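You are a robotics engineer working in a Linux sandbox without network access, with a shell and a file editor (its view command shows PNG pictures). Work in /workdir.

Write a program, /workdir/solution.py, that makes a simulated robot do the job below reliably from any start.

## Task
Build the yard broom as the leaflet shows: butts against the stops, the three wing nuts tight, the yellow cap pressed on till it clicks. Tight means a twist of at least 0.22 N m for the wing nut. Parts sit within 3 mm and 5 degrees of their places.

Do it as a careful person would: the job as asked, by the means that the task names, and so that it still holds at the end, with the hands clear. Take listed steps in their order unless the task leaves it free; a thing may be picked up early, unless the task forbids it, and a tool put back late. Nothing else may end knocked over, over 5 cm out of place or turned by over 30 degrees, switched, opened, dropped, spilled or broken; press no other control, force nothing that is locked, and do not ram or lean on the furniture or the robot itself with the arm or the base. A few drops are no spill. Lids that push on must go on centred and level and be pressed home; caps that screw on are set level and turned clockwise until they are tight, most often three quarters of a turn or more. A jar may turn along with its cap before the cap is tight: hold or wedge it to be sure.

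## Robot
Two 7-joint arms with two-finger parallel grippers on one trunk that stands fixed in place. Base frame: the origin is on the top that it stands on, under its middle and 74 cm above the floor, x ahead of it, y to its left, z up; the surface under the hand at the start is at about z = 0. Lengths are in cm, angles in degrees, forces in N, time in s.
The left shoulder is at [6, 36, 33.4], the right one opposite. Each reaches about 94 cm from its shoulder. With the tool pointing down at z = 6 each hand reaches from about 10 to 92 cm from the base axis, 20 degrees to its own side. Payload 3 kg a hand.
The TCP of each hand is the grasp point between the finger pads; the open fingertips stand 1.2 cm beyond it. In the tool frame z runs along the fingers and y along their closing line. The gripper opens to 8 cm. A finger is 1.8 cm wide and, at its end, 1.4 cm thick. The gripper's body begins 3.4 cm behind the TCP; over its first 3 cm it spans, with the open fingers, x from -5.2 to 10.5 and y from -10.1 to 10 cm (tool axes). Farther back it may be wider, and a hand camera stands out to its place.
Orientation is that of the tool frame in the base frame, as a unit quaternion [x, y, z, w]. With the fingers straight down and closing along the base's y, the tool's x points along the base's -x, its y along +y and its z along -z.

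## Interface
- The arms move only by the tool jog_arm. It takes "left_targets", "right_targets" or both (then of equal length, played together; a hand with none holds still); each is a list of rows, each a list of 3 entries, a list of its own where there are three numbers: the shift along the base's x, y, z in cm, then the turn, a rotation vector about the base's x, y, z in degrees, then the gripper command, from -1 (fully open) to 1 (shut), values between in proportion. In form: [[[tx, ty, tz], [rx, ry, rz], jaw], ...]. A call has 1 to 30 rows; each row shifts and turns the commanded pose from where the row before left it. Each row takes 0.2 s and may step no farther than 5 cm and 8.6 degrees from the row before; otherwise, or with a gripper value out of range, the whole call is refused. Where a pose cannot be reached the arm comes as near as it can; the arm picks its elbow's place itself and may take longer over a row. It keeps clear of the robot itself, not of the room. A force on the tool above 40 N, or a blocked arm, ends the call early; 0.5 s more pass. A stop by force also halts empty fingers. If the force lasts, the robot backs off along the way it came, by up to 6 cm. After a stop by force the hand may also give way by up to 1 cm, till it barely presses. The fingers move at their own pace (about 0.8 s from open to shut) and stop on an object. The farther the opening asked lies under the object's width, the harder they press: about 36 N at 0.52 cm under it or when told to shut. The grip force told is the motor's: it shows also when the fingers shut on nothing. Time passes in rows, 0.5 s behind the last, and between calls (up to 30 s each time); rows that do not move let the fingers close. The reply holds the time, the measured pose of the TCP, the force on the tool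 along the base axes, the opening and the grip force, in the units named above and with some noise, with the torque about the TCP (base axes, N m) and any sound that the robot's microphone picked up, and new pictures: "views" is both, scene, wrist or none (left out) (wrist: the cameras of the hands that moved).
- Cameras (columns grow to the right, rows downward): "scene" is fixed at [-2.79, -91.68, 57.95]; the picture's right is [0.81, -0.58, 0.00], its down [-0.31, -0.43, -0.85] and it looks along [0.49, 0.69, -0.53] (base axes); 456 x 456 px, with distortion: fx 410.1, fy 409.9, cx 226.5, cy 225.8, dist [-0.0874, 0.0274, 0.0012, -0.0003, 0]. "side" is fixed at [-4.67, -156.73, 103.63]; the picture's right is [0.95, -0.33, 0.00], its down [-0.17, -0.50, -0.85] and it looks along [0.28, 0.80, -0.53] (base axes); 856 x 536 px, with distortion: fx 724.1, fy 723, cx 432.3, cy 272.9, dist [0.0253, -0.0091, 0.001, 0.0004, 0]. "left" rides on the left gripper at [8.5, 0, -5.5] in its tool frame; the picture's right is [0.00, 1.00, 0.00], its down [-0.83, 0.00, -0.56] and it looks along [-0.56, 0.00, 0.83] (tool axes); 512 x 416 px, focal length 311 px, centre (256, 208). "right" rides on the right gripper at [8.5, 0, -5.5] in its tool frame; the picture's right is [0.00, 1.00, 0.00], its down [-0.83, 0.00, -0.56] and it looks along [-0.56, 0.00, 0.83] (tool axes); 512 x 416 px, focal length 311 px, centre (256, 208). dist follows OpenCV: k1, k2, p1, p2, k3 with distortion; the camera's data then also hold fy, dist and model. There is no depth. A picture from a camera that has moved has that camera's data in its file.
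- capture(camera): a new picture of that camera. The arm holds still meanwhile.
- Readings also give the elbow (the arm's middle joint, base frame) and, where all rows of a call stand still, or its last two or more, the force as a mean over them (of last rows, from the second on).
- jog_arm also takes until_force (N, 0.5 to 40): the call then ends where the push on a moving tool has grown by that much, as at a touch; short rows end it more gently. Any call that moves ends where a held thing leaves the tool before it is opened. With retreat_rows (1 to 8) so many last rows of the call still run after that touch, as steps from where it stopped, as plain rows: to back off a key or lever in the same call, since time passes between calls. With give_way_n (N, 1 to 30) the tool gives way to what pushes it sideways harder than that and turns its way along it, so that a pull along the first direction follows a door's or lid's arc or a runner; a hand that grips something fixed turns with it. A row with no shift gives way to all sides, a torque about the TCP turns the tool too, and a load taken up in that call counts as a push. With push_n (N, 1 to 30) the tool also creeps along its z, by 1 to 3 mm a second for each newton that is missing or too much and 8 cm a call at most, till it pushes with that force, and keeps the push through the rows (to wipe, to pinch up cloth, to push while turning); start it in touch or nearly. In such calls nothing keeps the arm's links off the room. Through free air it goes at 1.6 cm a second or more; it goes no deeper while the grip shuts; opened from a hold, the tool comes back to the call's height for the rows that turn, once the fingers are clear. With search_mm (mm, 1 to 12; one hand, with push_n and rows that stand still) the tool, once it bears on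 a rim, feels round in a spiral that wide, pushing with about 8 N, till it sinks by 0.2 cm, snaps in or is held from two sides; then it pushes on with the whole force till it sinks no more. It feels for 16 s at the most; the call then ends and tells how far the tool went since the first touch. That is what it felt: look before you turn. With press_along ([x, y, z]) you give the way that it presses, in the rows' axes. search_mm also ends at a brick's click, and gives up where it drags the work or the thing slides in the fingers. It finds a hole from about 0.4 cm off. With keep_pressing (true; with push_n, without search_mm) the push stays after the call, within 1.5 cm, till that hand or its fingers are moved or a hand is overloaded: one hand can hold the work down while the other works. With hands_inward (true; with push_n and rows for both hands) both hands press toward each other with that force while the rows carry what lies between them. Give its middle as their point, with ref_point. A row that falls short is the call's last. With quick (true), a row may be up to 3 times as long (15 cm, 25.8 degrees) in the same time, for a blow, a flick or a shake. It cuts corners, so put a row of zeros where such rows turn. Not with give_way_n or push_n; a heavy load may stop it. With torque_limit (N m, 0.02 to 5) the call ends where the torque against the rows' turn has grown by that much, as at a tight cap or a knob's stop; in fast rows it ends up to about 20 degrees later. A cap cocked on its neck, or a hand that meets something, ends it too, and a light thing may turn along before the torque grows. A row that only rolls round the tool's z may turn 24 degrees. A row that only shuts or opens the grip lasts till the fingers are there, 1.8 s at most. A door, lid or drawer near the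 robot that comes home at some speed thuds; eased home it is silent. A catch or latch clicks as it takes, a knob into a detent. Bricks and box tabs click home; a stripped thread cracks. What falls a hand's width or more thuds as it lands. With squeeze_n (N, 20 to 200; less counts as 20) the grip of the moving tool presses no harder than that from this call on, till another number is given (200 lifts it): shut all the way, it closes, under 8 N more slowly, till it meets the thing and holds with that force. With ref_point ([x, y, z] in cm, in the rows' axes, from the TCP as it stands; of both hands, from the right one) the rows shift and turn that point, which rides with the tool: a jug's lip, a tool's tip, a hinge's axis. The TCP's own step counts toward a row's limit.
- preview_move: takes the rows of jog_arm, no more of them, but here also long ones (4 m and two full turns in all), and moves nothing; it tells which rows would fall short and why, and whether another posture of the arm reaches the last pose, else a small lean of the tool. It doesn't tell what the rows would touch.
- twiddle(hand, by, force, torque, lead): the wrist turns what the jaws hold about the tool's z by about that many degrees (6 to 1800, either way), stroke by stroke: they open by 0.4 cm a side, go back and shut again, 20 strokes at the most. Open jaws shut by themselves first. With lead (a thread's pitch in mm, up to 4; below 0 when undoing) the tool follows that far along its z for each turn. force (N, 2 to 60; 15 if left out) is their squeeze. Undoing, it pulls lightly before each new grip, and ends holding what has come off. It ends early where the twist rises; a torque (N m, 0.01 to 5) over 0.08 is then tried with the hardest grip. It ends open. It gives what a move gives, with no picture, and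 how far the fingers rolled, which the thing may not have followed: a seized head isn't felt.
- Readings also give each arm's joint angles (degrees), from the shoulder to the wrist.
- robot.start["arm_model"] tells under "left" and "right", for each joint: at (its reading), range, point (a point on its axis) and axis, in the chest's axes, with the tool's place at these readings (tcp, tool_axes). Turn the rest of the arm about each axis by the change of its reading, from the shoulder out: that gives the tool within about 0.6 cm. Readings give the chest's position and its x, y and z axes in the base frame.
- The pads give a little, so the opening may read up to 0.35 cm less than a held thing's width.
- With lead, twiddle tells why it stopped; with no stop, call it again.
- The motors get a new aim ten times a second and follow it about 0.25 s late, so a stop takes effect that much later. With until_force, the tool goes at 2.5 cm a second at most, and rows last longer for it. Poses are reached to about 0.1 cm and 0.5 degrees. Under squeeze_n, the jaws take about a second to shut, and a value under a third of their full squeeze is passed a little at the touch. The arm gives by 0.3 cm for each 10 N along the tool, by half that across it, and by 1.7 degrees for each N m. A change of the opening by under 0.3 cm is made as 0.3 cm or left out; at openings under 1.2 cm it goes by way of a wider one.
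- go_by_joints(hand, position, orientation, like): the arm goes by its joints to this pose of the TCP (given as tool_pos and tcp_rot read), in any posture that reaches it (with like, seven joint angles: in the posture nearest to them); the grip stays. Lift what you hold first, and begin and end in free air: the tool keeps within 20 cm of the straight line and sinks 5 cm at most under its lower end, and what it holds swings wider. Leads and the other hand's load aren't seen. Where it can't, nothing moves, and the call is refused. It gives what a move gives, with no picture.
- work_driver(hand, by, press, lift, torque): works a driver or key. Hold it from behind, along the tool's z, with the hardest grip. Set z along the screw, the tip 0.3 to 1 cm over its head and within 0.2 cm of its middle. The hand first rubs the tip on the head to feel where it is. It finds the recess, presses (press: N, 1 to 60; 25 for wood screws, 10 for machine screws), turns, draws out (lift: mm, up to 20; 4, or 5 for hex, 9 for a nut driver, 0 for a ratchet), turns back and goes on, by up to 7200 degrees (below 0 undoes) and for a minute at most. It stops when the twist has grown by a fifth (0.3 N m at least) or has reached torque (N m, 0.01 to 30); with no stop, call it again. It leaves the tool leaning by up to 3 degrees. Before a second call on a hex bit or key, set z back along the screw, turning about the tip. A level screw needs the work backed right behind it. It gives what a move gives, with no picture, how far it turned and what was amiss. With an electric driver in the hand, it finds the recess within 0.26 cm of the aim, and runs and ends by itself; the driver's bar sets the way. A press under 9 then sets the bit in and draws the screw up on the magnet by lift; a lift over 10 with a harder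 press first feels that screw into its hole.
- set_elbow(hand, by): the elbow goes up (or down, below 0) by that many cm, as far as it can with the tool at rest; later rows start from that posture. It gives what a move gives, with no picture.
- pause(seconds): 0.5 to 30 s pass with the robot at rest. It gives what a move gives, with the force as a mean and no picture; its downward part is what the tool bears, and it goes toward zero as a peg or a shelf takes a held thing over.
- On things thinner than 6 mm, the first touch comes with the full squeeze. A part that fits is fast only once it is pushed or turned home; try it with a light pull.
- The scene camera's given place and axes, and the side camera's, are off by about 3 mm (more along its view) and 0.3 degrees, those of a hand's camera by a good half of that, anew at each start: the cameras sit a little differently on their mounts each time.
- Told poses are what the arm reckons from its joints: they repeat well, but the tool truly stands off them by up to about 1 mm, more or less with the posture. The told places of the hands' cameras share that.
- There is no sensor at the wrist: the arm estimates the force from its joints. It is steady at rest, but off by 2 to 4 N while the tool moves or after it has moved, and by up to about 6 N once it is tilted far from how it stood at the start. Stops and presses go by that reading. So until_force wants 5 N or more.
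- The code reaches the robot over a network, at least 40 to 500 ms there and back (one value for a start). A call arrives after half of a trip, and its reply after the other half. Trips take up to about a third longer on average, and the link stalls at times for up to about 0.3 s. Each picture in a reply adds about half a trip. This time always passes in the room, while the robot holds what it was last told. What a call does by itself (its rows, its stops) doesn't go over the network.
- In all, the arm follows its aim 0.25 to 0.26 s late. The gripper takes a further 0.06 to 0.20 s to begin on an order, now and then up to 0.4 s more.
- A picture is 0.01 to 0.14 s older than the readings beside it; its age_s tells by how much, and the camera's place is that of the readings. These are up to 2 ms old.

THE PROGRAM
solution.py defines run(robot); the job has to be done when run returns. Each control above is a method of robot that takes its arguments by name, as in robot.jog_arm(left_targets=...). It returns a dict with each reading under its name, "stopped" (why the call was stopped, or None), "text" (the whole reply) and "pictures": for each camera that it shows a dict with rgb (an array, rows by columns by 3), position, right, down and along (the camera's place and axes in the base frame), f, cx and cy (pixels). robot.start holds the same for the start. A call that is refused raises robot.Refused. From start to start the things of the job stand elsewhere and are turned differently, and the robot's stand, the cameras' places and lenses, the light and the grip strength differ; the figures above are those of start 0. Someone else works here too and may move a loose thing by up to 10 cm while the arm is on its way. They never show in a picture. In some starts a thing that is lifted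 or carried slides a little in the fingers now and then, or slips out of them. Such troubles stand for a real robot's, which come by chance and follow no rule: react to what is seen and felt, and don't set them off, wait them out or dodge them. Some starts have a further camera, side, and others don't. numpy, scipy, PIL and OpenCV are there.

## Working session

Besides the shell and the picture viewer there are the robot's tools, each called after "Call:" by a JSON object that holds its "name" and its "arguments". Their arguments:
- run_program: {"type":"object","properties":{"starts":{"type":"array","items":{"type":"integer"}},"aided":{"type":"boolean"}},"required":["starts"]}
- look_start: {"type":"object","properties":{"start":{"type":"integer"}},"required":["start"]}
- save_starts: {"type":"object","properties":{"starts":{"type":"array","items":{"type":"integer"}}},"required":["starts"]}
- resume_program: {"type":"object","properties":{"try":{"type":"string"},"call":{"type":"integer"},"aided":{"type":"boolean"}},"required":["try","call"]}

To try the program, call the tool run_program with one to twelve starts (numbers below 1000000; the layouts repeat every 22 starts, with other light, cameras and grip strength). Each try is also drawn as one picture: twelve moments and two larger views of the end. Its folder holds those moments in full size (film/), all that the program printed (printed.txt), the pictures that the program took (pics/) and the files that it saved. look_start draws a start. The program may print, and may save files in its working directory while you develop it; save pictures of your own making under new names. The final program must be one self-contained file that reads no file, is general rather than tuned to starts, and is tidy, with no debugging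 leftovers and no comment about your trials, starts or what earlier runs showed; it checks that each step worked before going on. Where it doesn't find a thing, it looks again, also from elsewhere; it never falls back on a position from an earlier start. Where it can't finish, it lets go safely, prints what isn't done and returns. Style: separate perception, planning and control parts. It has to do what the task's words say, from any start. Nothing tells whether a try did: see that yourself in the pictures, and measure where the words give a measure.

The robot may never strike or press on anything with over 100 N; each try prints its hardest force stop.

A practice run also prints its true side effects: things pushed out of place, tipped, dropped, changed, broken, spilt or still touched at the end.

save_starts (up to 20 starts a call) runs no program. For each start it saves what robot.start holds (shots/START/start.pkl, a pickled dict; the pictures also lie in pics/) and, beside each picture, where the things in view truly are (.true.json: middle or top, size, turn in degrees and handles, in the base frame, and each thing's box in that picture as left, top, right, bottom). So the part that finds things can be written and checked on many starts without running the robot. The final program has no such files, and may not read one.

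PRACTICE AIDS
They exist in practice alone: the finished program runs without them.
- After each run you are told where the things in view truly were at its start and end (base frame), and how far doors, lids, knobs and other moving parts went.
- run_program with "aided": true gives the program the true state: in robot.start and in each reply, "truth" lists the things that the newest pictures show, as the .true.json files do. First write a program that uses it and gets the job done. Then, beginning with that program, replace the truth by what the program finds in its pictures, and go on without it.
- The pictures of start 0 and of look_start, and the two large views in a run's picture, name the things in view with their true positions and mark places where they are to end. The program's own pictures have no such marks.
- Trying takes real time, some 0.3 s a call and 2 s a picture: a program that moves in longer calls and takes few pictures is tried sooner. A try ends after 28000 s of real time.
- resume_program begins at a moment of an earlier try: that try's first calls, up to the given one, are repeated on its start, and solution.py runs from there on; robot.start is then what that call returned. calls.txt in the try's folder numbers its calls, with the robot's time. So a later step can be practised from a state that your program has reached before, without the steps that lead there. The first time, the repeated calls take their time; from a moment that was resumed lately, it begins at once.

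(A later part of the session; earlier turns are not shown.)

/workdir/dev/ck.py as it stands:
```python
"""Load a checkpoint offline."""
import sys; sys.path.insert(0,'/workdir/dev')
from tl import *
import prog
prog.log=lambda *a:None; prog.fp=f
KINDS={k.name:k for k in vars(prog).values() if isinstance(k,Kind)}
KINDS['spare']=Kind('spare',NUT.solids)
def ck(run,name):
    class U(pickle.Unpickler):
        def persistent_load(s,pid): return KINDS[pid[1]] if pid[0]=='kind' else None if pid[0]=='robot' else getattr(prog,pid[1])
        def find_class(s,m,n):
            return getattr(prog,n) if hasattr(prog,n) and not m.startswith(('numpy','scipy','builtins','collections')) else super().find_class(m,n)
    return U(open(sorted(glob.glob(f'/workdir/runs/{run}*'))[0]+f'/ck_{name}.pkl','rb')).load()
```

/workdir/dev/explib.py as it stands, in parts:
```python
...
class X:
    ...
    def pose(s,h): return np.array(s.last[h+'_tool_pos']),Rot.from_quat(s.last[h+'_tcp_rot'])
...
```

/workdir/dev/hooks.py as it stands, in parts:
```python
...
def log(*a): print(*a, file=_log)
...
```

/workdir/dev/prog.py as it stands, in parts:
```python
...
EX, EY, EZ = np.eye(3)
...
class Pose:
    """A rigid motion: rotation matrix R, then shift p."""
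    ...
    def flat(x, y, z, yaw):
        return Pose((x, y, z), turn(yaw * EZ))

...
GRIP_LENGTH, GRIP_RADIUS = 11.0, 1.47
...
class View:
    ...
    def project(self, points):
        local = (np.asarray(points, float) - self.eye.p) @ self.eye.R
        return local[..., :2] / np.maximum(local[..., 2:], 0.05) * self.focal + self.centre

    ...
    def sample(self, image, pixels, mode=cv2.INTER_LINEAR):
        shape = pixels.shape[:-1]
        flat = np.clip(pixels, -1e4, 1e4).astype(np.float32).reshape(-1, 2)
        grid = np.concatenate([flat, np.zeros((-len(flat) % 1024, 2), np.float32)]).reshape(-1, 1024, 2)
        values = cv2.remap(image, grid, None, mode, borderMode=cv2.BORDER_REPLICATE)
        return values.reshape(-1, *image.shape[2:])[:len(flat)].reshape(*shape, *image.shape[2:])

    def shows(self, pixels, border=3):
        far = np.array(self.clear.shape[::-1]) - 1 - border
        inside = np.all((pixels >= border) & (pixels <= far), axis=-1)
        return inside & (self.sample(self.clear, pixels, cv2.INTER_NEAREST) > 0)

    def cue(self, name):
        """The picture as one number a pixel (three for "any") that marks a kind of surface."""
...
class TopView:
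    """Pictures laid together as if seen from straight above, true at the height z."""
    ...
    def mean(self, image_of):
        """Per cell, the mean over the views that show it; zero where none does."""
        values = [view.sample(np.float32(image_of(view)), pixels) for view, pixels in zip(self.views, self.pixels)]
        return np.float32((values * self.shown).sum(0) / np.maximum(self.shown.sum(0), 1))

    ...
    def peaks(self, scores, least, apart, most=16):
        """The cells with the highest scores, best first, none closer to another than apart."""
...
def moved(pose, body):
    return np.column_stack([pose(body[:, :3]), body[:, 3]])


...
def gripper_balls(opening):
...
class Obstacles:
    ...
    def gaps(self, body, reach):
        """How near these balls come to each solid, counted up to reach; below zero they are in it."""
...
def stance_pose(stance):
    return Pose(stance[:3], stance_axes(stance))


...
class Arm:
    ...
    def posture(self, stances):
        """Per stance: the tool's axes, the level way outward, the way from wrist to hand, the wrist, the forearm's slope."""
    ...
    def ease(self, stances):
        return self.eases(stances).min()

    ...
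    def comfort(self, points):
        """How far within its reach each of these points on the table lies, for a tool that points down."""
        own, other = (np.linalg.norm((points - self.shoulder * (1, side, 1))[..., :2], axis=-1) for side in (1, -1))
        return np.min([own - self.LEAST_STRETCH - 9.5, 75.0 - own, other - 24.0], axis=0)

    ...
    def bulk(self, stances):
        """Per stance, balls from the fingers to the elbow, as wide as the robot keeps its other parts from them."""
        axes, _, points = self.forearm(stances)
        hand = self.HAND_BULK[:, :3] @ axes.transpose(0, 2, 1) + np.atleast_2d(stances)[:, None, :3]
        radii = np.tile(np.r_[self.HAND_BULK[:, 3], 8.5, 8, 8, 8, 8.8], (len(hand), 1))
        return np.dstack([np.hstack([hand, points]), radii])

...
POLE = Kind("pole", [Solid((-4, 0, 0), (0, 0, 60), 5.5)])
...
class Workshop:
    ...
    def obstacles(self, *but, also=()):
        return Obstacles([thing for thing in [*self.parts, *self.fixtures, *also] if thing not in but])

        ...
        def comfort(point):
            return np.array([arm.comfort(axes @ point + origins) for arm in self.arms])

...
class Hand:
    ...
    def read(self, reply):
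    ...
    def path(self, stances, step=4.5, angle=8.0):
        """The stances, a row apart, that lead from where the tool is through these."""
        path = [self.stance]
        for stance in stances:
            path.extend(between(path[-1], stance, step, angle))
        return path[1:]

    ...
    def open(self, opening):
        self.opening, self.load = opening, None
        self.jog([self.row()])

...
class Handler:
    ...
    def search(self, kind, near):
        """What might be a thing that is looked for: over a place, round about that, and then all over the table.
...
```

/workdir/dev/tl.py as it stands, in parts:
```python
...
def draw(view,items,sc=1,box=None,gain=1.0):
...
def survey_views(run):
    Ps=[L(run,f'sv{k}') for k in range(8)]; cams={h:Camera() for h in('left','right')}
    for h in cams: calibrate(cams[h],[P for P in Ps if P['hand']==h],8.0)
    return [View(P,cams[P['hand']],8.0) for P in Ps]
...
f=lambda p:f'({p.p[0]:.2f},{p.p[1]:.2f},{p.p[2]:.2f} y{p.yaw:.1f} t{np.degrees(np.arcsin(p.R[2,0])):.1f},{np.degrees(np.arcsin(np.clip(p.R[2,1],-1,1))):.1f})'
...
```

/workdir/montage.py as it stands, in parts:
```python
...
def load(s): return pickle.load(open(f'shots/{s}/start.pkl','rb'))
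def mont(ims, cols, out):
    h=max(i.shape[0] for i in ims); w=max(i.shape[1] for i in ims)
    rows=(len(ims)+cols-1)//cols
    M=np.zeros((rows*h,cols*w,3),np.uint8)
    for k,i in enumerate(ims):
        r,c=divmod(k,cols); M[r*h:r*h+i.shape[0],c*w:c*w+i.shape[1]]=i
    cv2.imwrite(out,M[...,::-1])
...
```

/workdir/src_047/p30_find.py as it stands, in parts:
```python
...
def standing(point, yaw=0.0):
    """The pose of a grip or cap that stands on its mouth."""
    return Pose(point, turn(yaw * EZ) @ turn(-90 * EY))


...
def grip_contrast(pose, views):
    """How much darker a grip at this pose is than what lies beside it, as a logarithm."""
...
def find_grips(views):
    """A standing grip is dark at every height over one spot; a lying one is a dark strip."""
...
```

View /workdir/tmp/m.png

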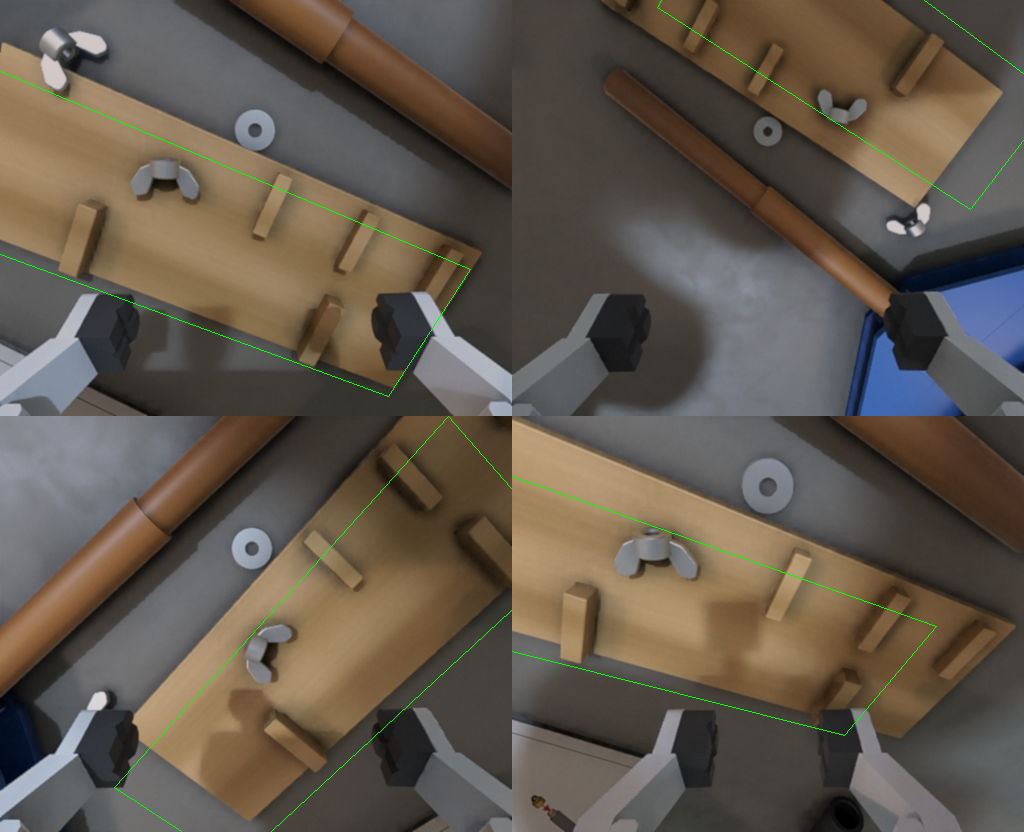

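```bash
cd /workdir && cat > tmp/a2.py <<'EOF'
import sys; sys.path.insert(0,'/workdir/dev')
from ck import *
j=ck('048_start90','fail'); s=j.shop; a=s.arms[0]; print(a.shoulder)
for st in ([14.5,11.13,10.8,169.8,0,0],[14.5,11.13,18.7,169.8,0,0],[15.4,10.2,10.8,163.9,0,0],[15.4,10.2,15.7,163.9,0,0],[20.73,9.87,4.4,259.8,0,0],[20.73,9.87,10.4,259.8,0,0]):
    st=np.array(st); ax,out,off,wr,sl=a.posture(st)
    b=a.bulk(st)[0]; bar=s.barriers[a]
    g=np.linalg.norm(b[:,None,:3]-bar[None,:,:3],axis=-1)-b[:,None,3]-bar[None,:,3]
    print(st,'ease',round(a.ease(st),1),'stretch',np.linalg.norm(wr).round(1),'gap',g.min().round(1),np.unravel_index(g.argmin(),g.shape),'comfort',a.comfort(st[:3]).round(1), 'hand-pole',s.obstacles().gaps(moved(stance_pose(st),gripper_balls(2.0)),9)[[t.kind is POLE for t in s.obstacles().things]])
EOF
python3 tmp/a2.py; grep -h "preview" runs/04[478]*/log.txt | sed 's/.*(row [0-9]*: //; s/;.*//' | sort | uniq -c; grep -n -B3 "^TROUBLE the .* arm was held up" runs/04[478]*/log.txt | grep -v TROUBLE | cut -c1-150 | awk 'NR%4!=0' | head -40
```

```text
[ 6.02 35.98 33.4 ]
[ 14.5   11.13  10.8  169.8    0.     0.  ] ease -3.2 stretch 17.6 gap 8.1 (np.int64(3), np.int64(18)) comfort -4.0 hand-pole [4.778]
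[ 14.5   11.13  18.7  169.8    0.     0.  ] ease -2.3 stretch 18.5 gap 12.5 (np.int64(0), np.int64(18)) comfort -4.0 hand-pole [4.778]
[ 15.4  10.2  10.8 163.9   0.    0. ] ease -2.1 stretch 18.7 gap 8.1 (np.int64(3), np.int64(18)) comfort -2.9 hand-pole [4.722]
[ 15.4  10.2  15.7 163.9   0.    0. ] ease -1.9 stretch 18.9 gap 10.9 (np.int64(3), np.int64(18)) comfort -2.9 hand-pole [4.722]
[ 20.73   9.87   4.4  259.8    0.     0.  ] ease 1.9 stretch 22.7 gap 10.0 (np.int64(2), np.int64(18)) comfort -0.3 hand-pole [8.491]
[ 20.73   9.87  10.4  259.8    0.     0.  ] ease 0.5 stretch 21.3 gap 11.3 (np.int64(2), np.int64(18)) comfort -0.3 hand-pole [8.491]
     16 joint 2, 4 at its end (1 is at the shoulder)
      8 joint 4 at its end (1 is at the shoulder)
     56 the arm would meet the other arm
    139 the arm would meet the robot's body
runs/047_start71/log.txt-1024-  #782 1197.9 R1 [17.21  9.12  8.4 ] [59.9  0.3 -0. ] F[-2.2 -1.5 -0.9] Mz-0.06 w3.4 e10 {'views': 'wrist'}  {'stops so 
runs/047_start71/log.txt-1025-refit washer (14.15,4.00,0.20 y0.0 t0.0,0.0) -> (14.17,4.05,0.20 y0.0 t0.0,0.0) 0.75 0.62
runs/047_start71/log.txt-1026-  #783 1200.1 R3 [14.13  4.02  6.37] [59.9 -0.   0.2] F[-1.9 -1.3 -4.2] Mz-0.09 w3.4 e3   {'stops so far': '1, the harde
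runs/047_start71/log.txt-1064-  #792 1213.8 R1 [17.15  9.2   8.42] [59.9  0.   0.3] F[-2.5  0.6 -2.1] Mz-0.21 w3.4 e7 {'views': 'wrist'}  {'stops so f
runs/047_start71/log.txt-1065-refit washer (14.17,4.05,0.20 y0.0 t0.0,0.0) -> (14.17,4.04,0.20 y0.0 t0.0,0.0) 0.76 0.67
runs/047_start71/log.txt-1066-  #793 1215.9 R3 [14.23  3.97  6.33] [59.8 -0.2 -0.1] F[-0.7  1.2 -1.4] Mz0.0 w3.4 e3   {'stops so far': '1, the hardest
runs/047_start71/log.txt-1104-  #802 1229.7 R1 [17.21  9.24  8.36] [60.  -0.1  0.2] F[-2.4 -2.1 -1.5] Mz-0.13 w3.4 e7 {'views': 'wrist'}  {'stops so f
runs/047_start71/log.txt-1105-refit washer (14.17,4.04,0.20 y0.0 t0.0,0.0) -> (14.20,4.10,0.20 y0.0 t0.0,0.0) 0.77 0.84
runs/047_start71/log.txt-1106-  #803 1231.8 R3 [14.17  3.92  6.39] [60.   0.4 -0.2] F[-0.9 -2.7 -1.2] Mz-0.05 w3.4 e3   {'stops so far': '1, the harde
runs/047_start71/log.txt-1144-  #812 1245.6 R1 [17.16  9.23  8.4 ] [60.1  0.2 -0.1] F[ 0.  -2.  -0.5] Mz-0.16 w3.4 e7 {'views': 'wrist'}  {'stops so f
runs/047_start71/log.txt-1145-refit washer (14.20,4.10,0.20 y0.0 t0.0,0.0) -> (14.20,4.05,0.20 y0.0 t0.0,0.0) 0.78 0.6
runs/047_start71/log.txt-1146-  #813 1247.6 R3 [14.17  4.03  6.28] [60.1 -0.3  0. ] F[-1.  -2.8 -0.9] Mz0.0 w3.4 e3   {'stops so far': '1, the hardest
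runs/047_start71/log.txt-1206-  #846 1305.8 R1 [17.23  9.2   8.4 ] [59.9  0.2 -0.1] F[-2.1 -0.3 -0.7] Mz-0.19 w3.4 e8 {'views': 'wrist'}  {'stops so f
runs/047_start71/log.txt-1207-refit washer (14.20,4.05,0.20 y0.0 t0.0,0.0) -> (14.22,4.08,0.20 y0.0 t0.0,0.0) 0.78 0.71
runs/047_start71/log.txt-1208-  #847 1308.0 R3 [14.2   4.05  6.22] [59.9 -0.1  0.1] F[-0.3 -0.8 -1.9] Mz0.1 w3.4 e3   {'stops so far': '1, the hardest
runs/047_start71/log.txt-1246-  #856 1321.2 R1 [17.16  9.3   8.39] [59.9 -0.1  0.1] F[-0.8 -2.1 -2.9] Mz-0.15 w3.4 e7 {'views': 'wrist'}  {'stops so f
runs/047_start71/log.txt-1247-refit washer (14.22,4.08,0.20 y0.0 t0.0,0.0) -> (14.15,4.04,0.20 y0.0 t0.0,0.0) 0.77 0.67
runs/047_start71/log.txt-1248-  #857 1323.3 R3 [14.17  3.97  6.29] [60.1  0.3  0.1] F[-1.  -2.1 -1.8] Mz-0.13 w3.4 e3   {'stops so far': '1, the harde
runs/048_start90/log.txt-805-  #593 801.4 L3 [14.55 11.14 20.41] [169.8  -0.    0. ] F[-0.5  0.  -0.6] Mz0.09 w1.96 e-22   
runs/048_start90/log.txt-806-  #594 805.3 go_by_joints L0 [14.52 11.1  20.43] [170.    0.1   0.2] F[ 0.7 -0.2 -1.1] Mz0.16 w1.96 e22 {'hand': 'left', 
runs/048_start90/log.txt-807-  #595 806.1 L3 [14.54 11.17 18.74] [169.6  -0.1  -0.4] F[-0.2 -0.5 -0.2] Mz0.13 w1.96 e25   
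runs/048_start93/log.txt-877-  #607 787.2 L3 [15.44 10.22 16.29] [163.9  -0.    0.3] F[ 0.6 -0.1  0. ] Mz-0.09 w1.96 e-19   
runs/048_start93/log.txt-878-  #608 791.4 go_by_joints L0 [15.4  10.2  16.25] [163.9  -0.2   0.4] F[ 0.4 -0.5  1.4] Mz0.01 w1.96 e20 {'hand': 'left', 
runs/048_start93/log.txt-879-  #609 792.2 L2 [15.5  10.26 15.67] [163.9  -0.2   0.4] F[0.6 0.  2.3] Mz0.12 w1.96 e20   
runs/048_start93/log.txt-949-  #644 832.8 L3 [15.4  10.18 16.25] [163.6  -0.4  -0.2] F[-0.7  0.6  0.9] Mz0.13 w1.96 e19   
runs/048_start93/log.txt-950-  #645 833.6 go_by_joints L0 [15.43 10.19 16.28] [163.6  -0.4  -0.2] F[-0.7  0.4  0.9] Mz0.14 w1.96 e19 {'hand': 'left', 
runs/048_start93/log.txt-951-  #646 834.4 L2 [15.45 10.19 15.46] [163.6  -0.4  -0.2] F[-0.6 -0.8  0.8] Mz0.08 w1.96 e19   
runs/048_start93/log.txt-1024-  #684 878.7 L3 [15.41 10.19 16.4 ] [164.3   0.1   0. ] F[-0.4 -1.3  1.7] Mz0.16 w1.96 e19   
runs/048_start93/log.txt-1025-  #685 879.5 go_by_joints L0 [15.41 10.21 16.42] [164.3   0.1   0. ] F[-0.3 -1.3  1.9] Mz0.16 w1.96 e19 {'hand': 'left',
runs/048_start93/log.txt-1026-  #686 880.4 L2 [15.4  10.21 15.38] [164.3   0.1   0. ] F[ 0.3 -1.9  0.5] Mz0.12 w1.96 e20   
runs/048_start93/log.txt-1097-  #722 922.6 L3 [15.43 10.22 16.24] [163.8  -0.    0. ] F[-1.   0.6  0.6] Mz0.14 w1.96 e19   
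runs/048_start93/log.txt-1098-  #723 923.4 go_by_joints L0 [15.44 10.2  16.29] [163.9   0.1  -0.1] F[-0.4  0.1  0.6] Mz0.21 w1.96 e19 {'hand': 'left',
runs/048_start93/log.txt-1099-  #724 924.2 L2 [15.44 10.23 15.53] [163.9   0.1  -0.1] F[ 1.2 -0.1  1.2] Mz0.1 w1.96 e20   
runs/048_start93/log.txt-1183-  #773 982.3 L3 [15.43 10.24 16.4 ] [164.1   0.3  -0.3] F[0.1 0.2 0.7] Mz0.26 w1.96 e19   
runs/048_start93/log.txt-1184-  #774 983.1 go_by_joints L0 [15.42 10.21 16.39] [164.3   0.3  -0.3] F[ 0.1 -0.5  0.6] Mz0.23 w1.96 e19 {'hand': 'left',
runs/048_start93/log.txt-1185-  #775 983.9 L2 [15.43 10.19 15.15] [164.3   0.3  -0.3] F[-0.6 -0.5  0.4] Mz0.11 w1.96 e19   
runs/048_start93/log.txt-1255-  #810 1021.4 L3 [15.47 10.2  16.22] [163.8  -0.2   0.4] F[ 0.2 -0.6  1.8] Mz-0.04 w1.96 e-20   
runs/048_start93/log.txt-1256-  #811 1025.7 go_by_joints L0 [15.44 10.2  16.22] [163.8  -0.    0.3] F[ 0.4 -0.3  1.5] Mz0.23 w1.96 e20 {'hand': 'left'
runs/048_start93/log.txt-1257-  #812 1026.5 L2 [15.45 10.21 16.  ] [163.8  -0.    0.3] F[-0.4  0.1  2.1] Mz0.21 w1.96 e20   
runs/048_start93/log.txt-1329-  #849 1070.4 L3 [15.43 10.14 16.28] [163.8   0.2  -0.3] F[ 1.3 -1.2  0.9] Mz0.04 w1.96 e19   
```

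```bash
cd /workdir && grep -n "def find_grips" -B1 -A 42 src/p30_find.py; grep -n "def find_caps" -A 22 src/p30_find.py; grep -n "^def " src/p30_find.py src/p20_view.py | cut -c1-120
```

```text
228-
229:def find_grips(views):
230-    """A standing grip is dark at every height over one spot; a lying one is a dark strip."""
231-    layers, fits = [TopView(views, z) for z in (GRIP_RADIUS, 4.0, 6.5, 9.5)], []
232-    for colour in ("black", "dusky"):
233-        top, dark = layers[0], sum(layer.evidence(colour) for layer in layers) / len(layers)
234-        guesses = [standing(top.points[cell] * (1, 1, 0))
235-                   for cell in top.peaks(cv2.blur(dark, (5, 5)) - cv2.blur(dark, (17, 17)), 0.4, 3.0, 10)]
236-        guesses += [guess @ Pose(-GRIP_LENGTH / 2 * EX) for guess in
237-                    top.matches([(colour, rectangle(5.3, 1.2), rectangle(7.0, 3.0))], range(0, 180, 4), 0.45, 6)[:6]]
238-        for guess in guesses:
239-            guess, = search_pose(grip_shape, [guess], views, level_shifts(1.2, 0.2), 2.0)
240-            fits.append(fit_pose(grip_shape, guess, views, (0.02, 1, 1, 0, 0, 0)) if is_upright(guess, 0)
241-                        else fit_lying(grip_shape, guess, views, GRIP_LENGTH / 2 * EX))
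242-    return good([fit._replace(share=0.55 * fit.share + 0.25 * fit.ends + 0.3 * min(grip_contrast(fit.pose, views), 0.7))
243-                 for fit in fits], 0.6)[:1]
244-
245-
246-def cap_overlap(pose, views):
247-    """How well a cap's body is filled with yellow, less the yellow that even its loop leaves out."""
248-    body = np.vstack([arc(x * EX, CAP_RADIUS, 16, "", e1=EY, e2=EZ).points for x in (0, CAP_BODY)])
249-    loop = np.vstack([arc(3.3 * EX, 1.0, 12, "", e2=across).points for across in (EY, EZ)])
250-    scores = []
251-    for view in views:
252-        if view.shows(view.project(pose(body))).all():
253-            inside, allowed, near = (view.outline(pose(points)) for points in (body, loop, body * 3 - (2.3, 0, 0)))
254-            yellow = view.mask("yellow")
255-            filled, stray = np.count_nonzero(yellow & inside), np.count_nonzero(yellow & near & ~(inside | allowed))
256-            scores.append((filled - stray) / inside.sum())
257-    return np.mean(scores) if scores else 0.0
258-
259-
260-def find_caps(views):
261-    top, fits = TopView(views, CAP_RADIUS, 0.25), []
262-    for cell in top.peaks(cv2.blur(top.evidence("yellow"), (9, 9)), 0.3, 5.0, 4):
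263-        middle = top.points[cell]
264-        tries = [fit_pose(cap_shape, standing(middle * (1, 1, 0)), views, (0.02, 0.5, 0.5, 0, 0, 0))]
265-        tries += [fit_pose(cap_shape, Pose(middle, turn(yaw * EZ)) @ Pose(-1.4 * EX), views, (0.5, 0.5, 0.02, 0, 0, 15))
266-                  for yaw in range(0, 360, 30)]
267-        fits.append(max(tries, key=lambda fit: fit.share + 3 * cap_overlap(fit.pose, views)))
268-    return good(fits, 0.5)[:1]
269-
270-
271-def specks(view):
260:def find_caps(views):
261-    top, fits = TopView(views, CAP_RADIUS, 0.25), []
262-    for cell in top.peaks(cv2.blur(top.evidence("yellow"), (9, 9)), 0.3, 5.0, 4):
263-        middle = top.points[cell]
264-        tries = [fit_pose(cap_shape, standing(middle * (1, 1, 0)), views, (0.02, 0.5, 0.5, 0, 0, 0))]
265-        tries += [fit_pose(cap_shape, Pose(middle, turn(yaw * EZ)) @ Pose(-1.4 * EX), views, (0.5, 0.5, 0.02, 0, 0, 15))
266-                  for yaw in range(0, 360, 30)]
267-        fits.append(max(tries, key=lambda fit: fit.share + 3 * cap_overlap(fit.pose, views)))
268-    return good(fits, 0.5)[:1]
269-
270-
271-def specks(view):
272-    """How much a picture varies both ways, round each pixel that has no colour."""
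273-    shade = cv2.GaussianBlur(np.log(view.cue("light") + 15), (0, 0), 1.0)
274-    across, down = cv2.Scharr(shade, -1, 1, 0) / 32, cv2.Scharr(shade, -1, 0, 1) / 32
275-    coloured = view.mask("blue") | view.mask("green") | view.mask("yellow")
276-    grey = cv2.erode(view.clear & ~coloured, np.ones((5, 5))) * cv2.dilate(view.mask("plain"), np.ones((3, 3)))
277-    spread = 0.8 * view.focal / view.eye.p[2]
278-    a, b, c = (cv2.GaussianBlur(product * grey, (0, 0), spread) for product in (across ** 2, across * down, down ** 2))
279-    return np.sqrt(np.maximum((a + c) / 2 - np.hypot((a - c) / 2, b), 0) * spread / 6)
280-
281-
282-def find_specks(views, vacant):
src/p30_find.py:62:def good(fits, share):
src/p30_find.py:67:def half_turned(pose, length=0.0):
src/p30_find.py:72:def is_upright(pose, axis):
src/p30_find.py:76:def standing(point, yaw=0.0):
src/p30_find.py:81:def lying_nut(spot, yaw, dip=0.0, roll=0.0):
src/p30_find.py:87:def nut_rest(pose, floor=0.0):
src/p30_find.py:94:def fit_fallen(shape, guess, views, middle):
src/p30_find.py:103:def fit_lying(shape, guess, views, middle=(0, 0, 0), slack=ON_TABLE):
src/p30_find.py:111:def within(corners, points):
src/p30_find.py:117:def share_of(colour, points, views):
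src/p30_find.py:124:def has_ribs(pose, views):
src/p30_find.py:136:def find_plates(views, ribbed):
src/p30_find.py:143:def find_shells(views):
src/p30_find.py:147:def find_covers(views):
src/p30_find.py:151:def find_trays(views):
src/p30_find.py:162:def find_bars(views):
src/p30_find.py:172:def on_its_tie(fit, views):
src/p30_find.py:186:def find_bundles(views):
src/p30_find.py:196:def find_handles(views):
src/p30_find.py:205:def on_its_hole(handle, view):
src/p30_find.py:218:def grip_contrast(pose, views):
src/p30_find.py:229:def find_grips(views):
src/p30_find.py:246:def cap_overlap(pose, views):
src/p30_find.py:260:def find_caps(views):
src/p30_find.py:271:def specks(view):
src/p30_find.py:282:def find_specks(views, vacant):
src/p30_find.py:292:def find_blots(views, cover):
src/p30_find.py:299:def find_strays(views, head):
src/p30_find.py:313:def likeness(shape, fit, core, views):
src/p30_find.py:319:def likeliest(fits, axis):
src/p30_find.py:324:def fit_nut(spot, floor, views, axis=0 * EZ):
src/p30_find.py:338:def fit_washer(spot, floor, views, axis=0 * EZ):
src/p30_find.py:351:def fit_from_above(shape, point, view):
src/p30_find.py:357:def wood_along(pose, xs, z, view):
src/p30_find.py:363:def butt_gap(pose, view):
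src/p30_find.py:374:def fit_spigot(handle, views):
src/p30_find.py:382:def handle_swing(head, view):
src/p30_find.py:393:def fit_cap(handle, view):
src/p30_find.py:400:def grip_gap(handle, view):
src/p30_find.py:408:def wing_yaw(point, view):
src/p30_find.py:415:def find_leaflets(views):
src/p30_find.py:427:def find_wall(views, beyond):
src/p20_view.py:108:def gather(edges):
src/p20_view.py:114:def image_normals(view, points, tangents):
src/p20_view.py:121:def edge_offsets(view, pixels, normals, cue, reach):
src/p20_view.py:138:def match_edges(shape, pose, view, reach):
src/p20_view.py:154:def fit_pose(shape, guess, views, slack, reaches=(8, 5, 3, 2, 1.5), axes=None):
src/p20_view.py:181:def edge_scores(shape, pose, view, shifts, blur):
src/p20_view.py:196:def gradient(view, cue, blur):
src/p20_view.py:204:def level_shifts(span, step):
src/p20_view.py:209:def search_pose(shape, poses, views, shifts, blur=1.5, keep=1):
src/p20_view.py:218:def best_fit(shape, guesses, views, slack, **options):
src/p20_view.py:222:def calibrate(camera, pictures, opening):
```

```bash
cd /workdir && sed -n 1,135p src/p30_find.py; sed -n 218,228p src/p30_find.py; cat > tmp/g1.py <<'EOF'
import sys; sys.path.insert(0,'/workdir/dev')
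from tl import *
run=sys.argv[1]
views=survey_views(run)
_good=prog.good
def spy(fits,share):
    for x in sorted(fits,key=lambda x:-x.share)[:6]: print(f(x.pose),round(x.share,2),round(x.ends,2),round(grip_contrast(x.pose,views),2))
    return _good(fits,share)
prog.good=spy
r=find_grips(views)
ims=[draw(v,[(grip_shape,r[0]),(grip_shape,standing(np.array([33.2,46.7,0])))]) for v in views]
mont(ims,4)
EOF
python3 tmp/g1.py 048_start114
```

```text
TABLE = np.array([(-6.0, -85.0), (84.0, 100.0)])
# How far a fit may stray, in shift and turn, by what the thing lies on.
ON_TABLE, RAISED, FALLEN = (1, 1, 0.02, 0, 0, 4), (1, 1, 0.2, 0.7, 0.7, 4), (1, 1, 0.5, 3, 3, 4)
FINE = (4, 3, 2, 1.5)
BUNDLE_REST = Pose(BUTT_RADIUS * EZ, turn(-1.0 * EY))


class Spot(Pose):
    """The place of a small part that shows there, but not how it lies."""


class TopView:
    """Pictures laid together as if seen from straight above, true at the height z."""

    def __init__(self, views, z, step=0.4):
        corners = np.vstack([view.on_level([(0, 0), (511, 0), (0, 415), (511, 415)], 0.0) for view in views])
        low, high = np.clip([corners[:, :2].min(0), corners[:, :2].max(0)], *TABLE)
        xs, ys = (np.arange(a, b + 2 * step, step) for a, b in zip(low, high))
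        self.views, self.step = views, step
        self.points = np.stack(np.meshgrid(xs, ys, [z]), -1)[:, :, 0]
        self.pixels = [view.project(self.points) for view in views]
        self.shown = np.array([view.shows(pixels) for view, pixels in zip(views, self.pixels)])

    def mean(self, image_of):
        """Per cell, the mean over the views that show it; zero where none does."""
        values = [view.sample(np.float32(image_of(view)), pixels) for view, pixels in zip(self.views, self.pixels)]
        return np.float32((values * self.shown).sum(0) / np.maximum(self.shown.sum(0), 1))

    def evidence(self, colour):
        return self.mean(lambda view: 2.0 * view.mask(colour) - 1)

    def peaks(self, scores, least, apart, most=16):
        """The cells with the highest scores, best first, none closer to another than apart."""
        scores, found = scores.copy(), []
        while scores.max() > least and len(found) < most:
            cell = np.unravel_index(np.argmax(scores), scores.shape)
            found.append(cell)
            scores[np.linalg.norm(self.points - self.points[cell], axis=-1) < apart] = -1
        return found

    def matches(self, stencil, yaws, least, apart):
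        """Poses where a stencil fits. It lists (colour, polygon of that colour, polygon of its surround)."""
        size = int(max(np.linalg.norm(outer, axis=1).max() for _, _, outer in stencil) / self.step) + 1
        maps = [self.evidence(colour) for colour, _, _ in stencil]
        best, best_yaw = np.full((2, *maps[0].shape), -1.0)
        for yaw in yaws:
            scores, to_cells = 0, turn(yaw * EZ)[:2, :2].T / self.step
            for evidence, (_, *polygons) in zip(maps, stencil):
                inner, outer = (cv2.fillPoly(np.zeros((2 * size + 1, 2 * size + 1), np.float32),
                                             [np.int32(16 * (corners @ to_cells + size))], 1.0, shift=4)
                                for corners in polygons)
                ring = outer * (1 - inner)
                kernel = (inner / inner.sum() - ring / ring.sum()) / (2 * len(stencil))
                scores = scores + cv2.filter2D(evidence, -1, kernel, borderType=cv2.BORDER_CONSTANT)
            best_yaw[scores > best] = yaw
            best = np.maximum(best, scores)
        return [Pose(self.points[cell], turn(best_yaw[cell] * EZ)) for cell in self.peaks(best, least, apart)]


def good(fits, share):
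    """The poses of the fits that meet this share of their edges, best first."""
    return [fit.pose for fit in sorted(fits, key=lambda fit: -fit.share) if fit.share > share]


def half_turned(pose, length=0.0):
    """The pose end for end, of a thing that reaches this far along its x."""
    return pose @ Pose.flat(length, 0, 0, 180)


def is_upright(pose, axis):
    return pose.R[2, axis] > 0.7


def standing(point, yaw=0.0):
    """The pose of a grip or cap that stands on its mouth."""
    return Pose(point, turn(yaw * EZ) @ turn(-90 * EY))


def lying_nut(spot, yaw, dip=0.0, roll=0.0):
    """The pose of a nut on its side, with the top of its boss over this spot of the floor and its thread along yaw."""
    axes = turn(yaw * EZ) @ turn((90 + dip) * EY) @ turn((90 + roll) * EZ)
    return Pose(spot + BOSS_RADIUS * np.cos(np.radians(dip)) * EZ, axes) @ Pose(-BOSS_HEIGHT * EZ)


def nut_rest(pose, floor=0.0):
    """How a nut comes to rest from this pose: on its base, on the side of its boss, or on boss and wings."""
    if is_upright(pose, 2):
        return Pose.flat(*pose.p[:2], floor, pose.yaw)
    return lying_nut((*pose(BOSS_HEIGHT * EZ)[:2], floor), heading(pose.R[:, 2]), NUT_DIP * (pose.R[2, 2] < -0.25))


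def fit_fallen(shape, guess, views, middle):
    """The best fit, with its height and tilt left free, of a thing that may lie on top of others."""
    centre = guess(middle)
    toward = views[-1].eye.p - centre
    lifts = np.outer((0.0, 1.0, 2.0, 3.2), toward / toward[2])
    return max((fit_pose(shape, guess.shifted(lift), views, FALLEN, (12, 8, 5, 3, 2, 1.5), Pose(centre + lift, guess.R))
                for lift in lifts), key=lambda fit: fit.share)


def fit_lying(shape, guess, views, middle=(0, 0, 0), slack=ON_TABLE):
    """The fit of a thing that lies flat or else, where that fits far better, on top of other things."""
    flat = fit_pose(shape, guess, views, slack)
    if flat.share > 0.65 or len(views) > 3:
        return flat
    return max(flat, fit_fallen(shape, guess, views, middle), key=lambda fit: fit.share + 0.12 * (fit is flat))


def within(corners, points):
    """Which of these points lie in a convex polygon whose corners run anticlockwise."""
    sides, offsets = np.roll(corners, -1, axis=0) - corners, np.asarray(points)[..., None, :2] - corners
    return np.all(sides[:, 0] * offsets[..., 1] > sides[:, 1] * offsets[..., 0], axis=-1)


def share_of(colour, points, views):
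    """The share of these points that the views show in this colour."""
    votes = np.concatenate([view.sample(view.mask(colour), view.project(points))[view.shows(view.project(points))]
                            for view in views])
    return float(votes.mean()) if len(votes) else 0.0


def has_ribs(pose, views):
    """Tell a shell from a cover by how much the picture varies where the ribs are."""
    spots = pose([(x, side * y, 1.2) for x in np.arange(-6.6, -1, 0.4) for y in np.arange(6.6, 9, 0.1)
                  for side in (1, -1)])
    slopes = [0.0]
    for view in views:
        pixels = view.project(spots)
        slope = np.linalg.norm(view.sample(gradient(view, "light", 1.0), pixels), axis=-1)
        slopes.extend((slope / (view.sample(view.cue("light"), pixels) + 1))[view.shows(pixels)])
    return np.median(slopes) > 0.021


def grip_contrast(pose, views):
    """How much darker a grip at this pose is than what lies beside it, as a logarithm."""
    contrasts = []
    for view in views:
        side = eye_axes(pose.p, pose.R[:, 0], view.eye.p)[1]
        pixels = view.project(pose(np.outer(np.arange(1, 11), EX)) + np.outer((-0.8, 0, 0.8, -2.1, 2.1), side)[:, None])
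        shades = np.log(view.sample(view.cue("light"), pixels) + 6)[:, view.shows(pixels).all(0)]
        contrasts.extend(shades[3:].mean(0) - np.median(shades[:3], axis=0))
    return np.median(contrasts) if contrasts else 0.0


(48.61,-15.85,1.47 y91.4 t0.0,0.0) 0.63 0.21 0.67
(80.27,47.67,0.00 y0.0 t90.0,0.0) 0.53 0.32 0.95
(80.28,47.67,-0.00 y0.0 t90.0,0.0) 0.52 0.32 0.95
(43.68,-4.65,1.47 y90.0 t0.0,0.0) 0.49 0.13 0.87
(87.66,4.59,0.00 y0.0 t90.0,0.0) 0.49 0.33 0.92
(76.20,47.69,1.47 y0.7 t0.0,0.0) 0.47 0.23 0.91
```

View /workdir/tmp/m.png

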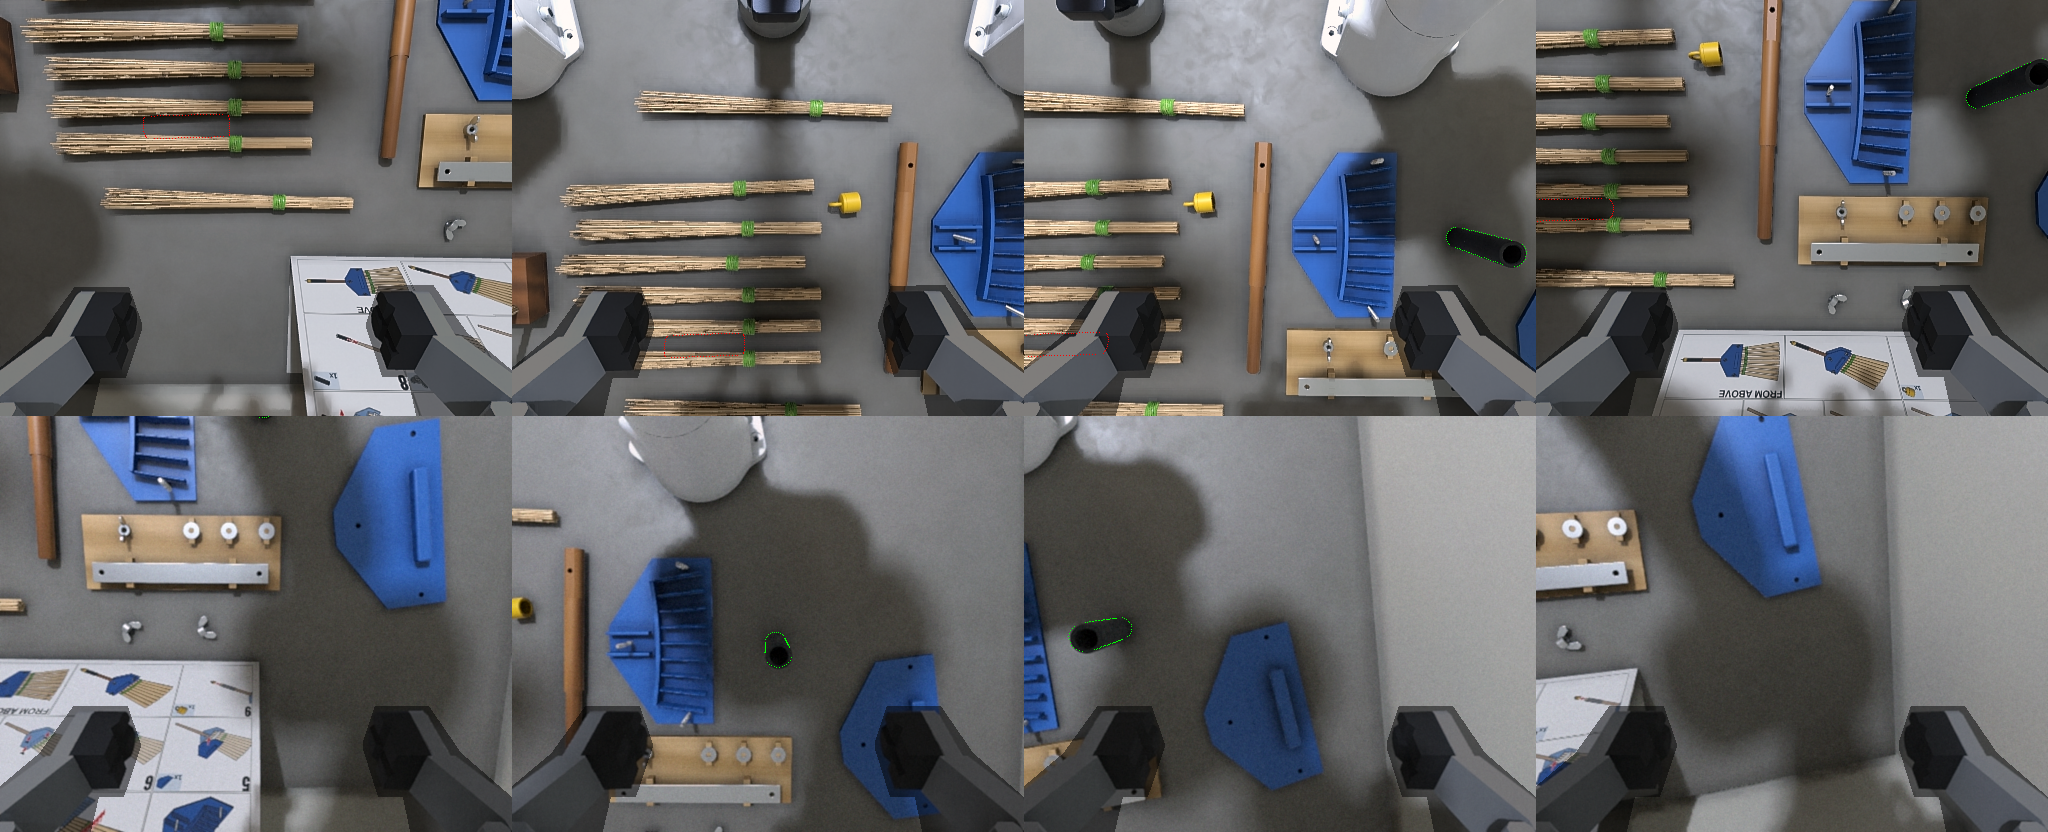

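```bash
cd /workdir && sed -n 28,107p src/p20_view.py; ls -d runs/*/sv7.pkl | wc -l; cat > tmp/g2.py <<'EOF'
import sys; sys.path.insert(0,'/workdir/dev')
from tl import *
import re,collections,os
lab=collections.defaultdict(list)
runs=sorted(os.path.dirname(p) for p in glob.glob('runs/*/sv7.pkl'))
for r in runs:
    if not os.path.exists(r+'/log.txt'): continue
    m=re.search(r'stock grip \(([-\d.]+),([-\d.]+),([-\d.]+)',open(r+'/log.txt').read())
    if m: lab[int(r.split('start')[1])%22].append(tuple(map(float,m.groups())))
L={k:np.median(v,axis=0) for k,v in lab.items()}
for k in sorted(L): print(k,L[k],len(lab[k]),[x for x in lab[k] if np.linalg.norm(x-L[k])>1])
pickle.dump(L,open('tmp/griplab.pkl','wb'))
EOF
python3 tmp/g2.py
```

```text
        self.rgb = np.asarray(picture["rgb"], np.float32) * camera.gains
        self.focal = picture["f"]
        self.centre = np.array([picture["cx"], picture["cy"]]) - 0.5
        self.opening = opening
        self.clear = np.ones(self.rgb.shape[:2], np.uint8)
        self._cues = {}
        self._hide_fingers()

    def _hide_fingers(self):
        rings = [(1.0, 0.95, -0.06, 1.5), (-0.65, 1.0, -0.06, 1.6), (-0.65, 1.0, 0.7, 1.6), (-4.0, 1.3, 0.2, 3.0)]
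        for side in (1, -1):
            for pair in (rings[:2], rings[2:]):
                self.hide(self.tool([(sx * half, side * (self.opening / 2 + y), z)
                                     for z, half, *ys in pair for y in ys for sx in (1, -1)]))

    def outline(self, corners):
        """The pixels that the convex body with these corners covers."""
        hull = cv2.convexHull(np.clip(self.project(corners) * 8, -30000, 30000).astype(np.int32))
        return cv2.fillConvexPoly(np.zeros_like(self.clear), hull, 1, shift=3)

    def hide(self, corners):
        """Leave out of account whatever lies behind the body with these corners."""
        self.clear &= 1 - cv2.dilate(self.outline(corners), np.ones((5, 5)))

    def project(self, points):
        local = (np.asarray(points, float) - self.eye.p) @ self.eye.R
        return local[..., :2] / np.maximum(local[..., 2:], 0.05) * self.focal + self.centre

    def on_level(self, pixels, z):
        """Where the rays of these pixels meet the height z."""
        flat = (np.asarray(pixels, float) - self.centre) / self.focal
        rays = np.concatenate([flat, np.ones_like(flat[..., :1])], -1) @ self.eye.R.T
        return self.eye.p + rays * (z - self.eye.p[2]) / np.minimum(rays[..., 2:], -1e-3)

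    def sample(self, image, pixels, mode=cv2.INTER_LINEAR):
        shape = pixels.shape[:-1]
        flat = np.clip(pixels, -1e4, 1e4).astype(np.float32).reshape(-1, 2)
        grid = np.concatenate([flat, np.zeros((-len(flat) % 1024, 2), np.float32)]).reshape(-1, 1024, 2)
        values = cv2.remap(image, grid, None, mode, borderMode=cv2.BORDER_REPLICATE)
        return values.reshape(-1, *image.shape[2:])[:len(flat)].reshape(*shape, *image.shape[2:])

    def shows(self, pixels, border=3):
        far = np.array(self.clear.shape[::-1]) - 1 - border
        inside = np.all((pixels >= border) & (pixels <= far), axis=-1)
        return inside & (self.sample(self.clear, pixels, cv2.INTER_NEAREST) > 0)

    def cue(self, name):
        """The picture as one number a pixel (three for "any") that marks a kind of surface."""
        if name not in self._cues:
            red, green, blue = np.moveaxis(self.rgb, -1, 0)
            self._cues[name] = np.ascontiguousarray({
                "any": lambda: self.rgb * 0.58,
                "light": lambda: self.rgb.mean(-1),
                "dark": lambda: -self.rgb.mean(-1),
                "blue": lambda: blue - red,
                "warm": lambda: 90 * np.log((red + 20) / (blue + 20)),
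                "green": lambda: 1.5 * green - red - 0.5 * blue,
                "yellow": lambda: (red + green) / 2 - blue,
            }[name](), np.float32)
        return self._cues[name]

    def mask(self, colour):
        """The pixels that have the colour of a kind of thing."""
        if "mask " + colour not in self._cues:
            red, green, blue = np.moveaxis(np.log(cv2.GaussianBlur(self.rgb, (0, 0), 0.8) + 6), -1, 0)
            self._cues["mask " + colour] = (self.clear & {
                "blue": lambda: blue - red > 0.5,
                "green": lambda: (green - red > 0.15) & (green - blue > 0.3),
                "yellow": lambda: (green - blue > 0.72) & (red - green < 0.33) & (red - green > -0.1),
                "warm": lambda: (red - blue > 0.17) & (red - green > 0.02),
                "brown": lambda: (red - blue > 0.42) & (red - green > 0.23),
                "plain": lambda: red - blue < 0.17,
                "grey": lambda: (np.abs(red - blue + 0.14) < 0.28) & (green > np.median(green) - 0.6),
                "pale": lambda: (np.abs(red - blue) < 0.17) & (green > np.median(green) + 0.2),
                "dusky": lambda: (np.abs(red - blue + 0.15) < 0.4) & (green < np.percentile(green, 70) - 0.45),
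                "black": lambda: (np.abs(red - blue) < 0.5) & (green < np.percentile(green, 70) - 0.75),
            }[colour]()).astype(np.uint8)
        return self._cues["mask " + colour]


132
0 [ 45.615 -18.965   0.   ] 6 []
1 [16.49 24.32  0.  ] 7 []
2 [ 69.32 -12.32   0.  ] 8 []
3 [63.08  -1.885  0.   ] 8 []
4 [33.405 46.725  0.   ] 6 [(48.6, -15.86, 1.47)]
5 [43.46 24.5   0.  ] 5 []
6 [ 27.79 -18.17   0.  ] 5 []
7 [ 10.48 -11.54   0.  ] 7 []
8 [30.76  29.915  0.   ] 6 []
9 [58.38 13.65  0.  ] 5 []
10 [ 61.065 -29.25    0.   ] 6 []
11 [ 15.84 -10.4    0.  ] 5 []
12 [  5.97 -15.25   0.  ] 5 []
13 [37.03  36.065  0.   ] 6 []
14 [45.845 12.265  0.   ] 4 []
15 [44.935 -7.73   0.   ] 4 []
16 [34.305 20.26   0.   ] 6 []
17 [32.6  24.92  0.  ] 4 []
18 [24.005 20.89   0.   ] 4 []
19 [11.23 11.62  0.  ] 5 []
20 [58.48  23.295  0.   ] 4 []
21 [27.97  33.035  0.   ] 4 []
```

```bash
cd /workdir && cat > tmp/g3.py <<'EOF'
import sys; sys.path.insert(0,'/workdir/dev')
from tl import *
import os
L=pickle.load(open('tmp/griplab.pkl','rb'))
runs=sorted(os.path.dirname(p) for p in glob.glob('runs/04*/sv7.pkl'))[::-1]
part=int(sys.argv[1])
def darkness(view):
    shade=np.log(view.cue("light")+6)
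    return np.clip(np.percentile(shade,70)-shade,0,1.6)
def level_dark(pose,views):
    v=[]
    for view in views:
        px=view.project(pose(np.outer(np.arange(1,11),EX))); v.extend(view.sample(np.float32(darkness(view)),px)[view.shows(px)])
    return np.median(v) if v else 0
for r in runs[part:48:2]:
    t0=time.time()
    views=survey_views(r[5:]); lab=L[int(r.split('start')[1])%22]
    layers=[TopView(views,z) for z in (GRIP_RADIUS,4.0,6.5,9.5)]; top=layers[0]
    dark=np.min([l.mean(darkness) for l in layers],axis=0)
    sc=cv2.blur(dark,(5,5))-cv2.blur(dark,(17,17))
    pk=top.peaks(sc,0.05,3.0,10)
    d=[np.linalg.norm(top.points[c][:2]-lab[:2]) for c in pk]
    k=int(np.argmin(d))
    print(r[5:],'rank',k,'d %.1f'%d[k],'score %.2f'%sc[pk[k]],'other %.2f'%max(sc[c] for i,c in enumerate(pk) if i!=k),'dark %.2f'%level_dark(standing(lab),views), 'gap %.2f'%level_dark(Pose.flat(48.6,-15.86,1.47,91),views) if '114' in r else '',flush=True)
EOF
(python3 tmp/g3.py 0 > tmp/o0.txt & python3 tmp/g3.py 1 > tmp/o1.txt; wait); cat tmp/o0.txt tmp/o1.txt
```

```text
048_start99 rank 0 d 0.7 score 0.70 other 0.46 dark 1.22 
048_start97 rank 0 d 0.6 score 0.61 other 0.49 dark 1.17 
048_start93 rank 0 d 0.3 score 0.57 other 0.52 dark 1.29 
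048_start118 rank 0 d 0.5 score 0.55 other 0.51 dark 1.27 
048_start104 rank 0 d 0.4 score 0.66 other 0.39 dark 1.25 
048_start101 rank 0 d 0.5 score 0.66 other 0.57 dark 1.25 
047_start96 rank 0 d 1.0 score 0.68 other 0.55 dark 1.33 
047_start89 rank 0 d 0.2 score 0.74 other 0.34 dark 1.31 
047_start79 rank 0 d 0.3 score 0.67 other 0.43 dark 1.28 
047_start77 rank 0 d 0.3 score 0.73 other 0.53 dark 1.29 
047_start75 rank 0 d 0.3 score 0.59 other 0.48 dark 1.14 
047_start71 rank 0 d 0.2 score 0.57 other 0.52 dark 1.40 
046_start1 rank 0 d 0.2 score 0.76 other 0.47 dark 1.50 
045_start1 rank 0 d 0.5 score 0.74 other 0.51 dark 1.51 
044_start91 rank 0 d 0.9 score 0.59 other 0.42 dark 1.16 
044_start86 rank 0 d 0.5 score 0.63 other 0.39 dark 1.08 
044_start84 rank 0 d 0.1 score 0.86 other 0.39 dark 1.30 
044_start82 rank 0 d 0.8 score 0.67 other 0.35 dark 1.16 
044_start80 rank 0 d 0.1 score 0.60 other 0.51 dark 1.37 
044_start66 rank 0 d 0.4 score 0.59 other 0.44 dark 1.19 
043_start73 rank 0 d 0.7 score 0.77 other 0.50 dark 1.45 
043_start69 rank 0 d 0.5 score 0.58 other 0.42 dark 1.12 
043_start64 rank 0 d 0.2 score 0.63 other 0.37 dark 1.15 
043_start62 rank 0 d 0.3 score 0.88 other 0.38 dark 1.37 
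048_start98 rank 0 d 0.8 score 0.69 other 0.48 dark 1.49 
048_start94 rank 0 d 0.4 score 0.77 other 0.60 dark 1.39 
048_start90 rank 0 d 0.8 score 0.67 other 0.45 dark 1.10 
048_start114 rank 0 d 0.2 score 0.54 other 0.48 dark 1.60 gap 0.53
048_start103 rank 0 d 0.4 score 0.66 other 0.39 dark 1.28 
048_start100 rank 0 d 0.6 score 0.80 other 0.42 dark 1.45 
047_start92 rank 0 d 0.4 score 0.52 other 0.42 dark 1.52 
047_start88 rank 0 d 0.4 score 0.57 other 0.41 dark 1.18 
047_start78 rank 0 d 0.6 score 0.80 other 0.37 dark 1.38 
047_start76 rank 0 d 0.4 score 0.62 other 0.53 dark 1.45 
047_start72 rank 0 d 0.2 score 0.82 other 0.44 dark 1.39 
047_start68 rank 0 d 0.2 score 0.56 other 0.45 dark 1.13 
045_start4 rank 0 d 0.2 score 0.66 other 0.43 dark 1.49 
044_start95 rank 0 d 0.7 score 0.76 other 0.30 dark 1.31 
044_start87 rank 0 d 0.8 score 0.46 other 0.42 dark 1.24 
044_start85 rank 0 d 0.6 score 0.73 other 0.44 dark 1.31 
044_start83 rank 0 d 0.5 score 0.78 other 0.40 dark 1.41 
044_start81 rank 0 d 0.1 score 0.65 other 0.37 dark 1.15 
044_start67 rank 0 d 0.6 score 0.77 other 0.37 dark 1.26 
043_start74 rank 0 d 0.8 score 0.63 other 0.42 dark 1.34 
043_start70 rank 0 d 0.4 score 0.54 other 0.38 dark 1.44 
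043_start65 rank 0 d 0.6 score 0.44 other 0.43 dark 1.41 
043_start63 rank 0 d 0.7 score 0.71 other 0.46 dark 1.25 
043_start61 rank 0 d 0.2 score 0.73 other 0.45 dark 1.29 
```

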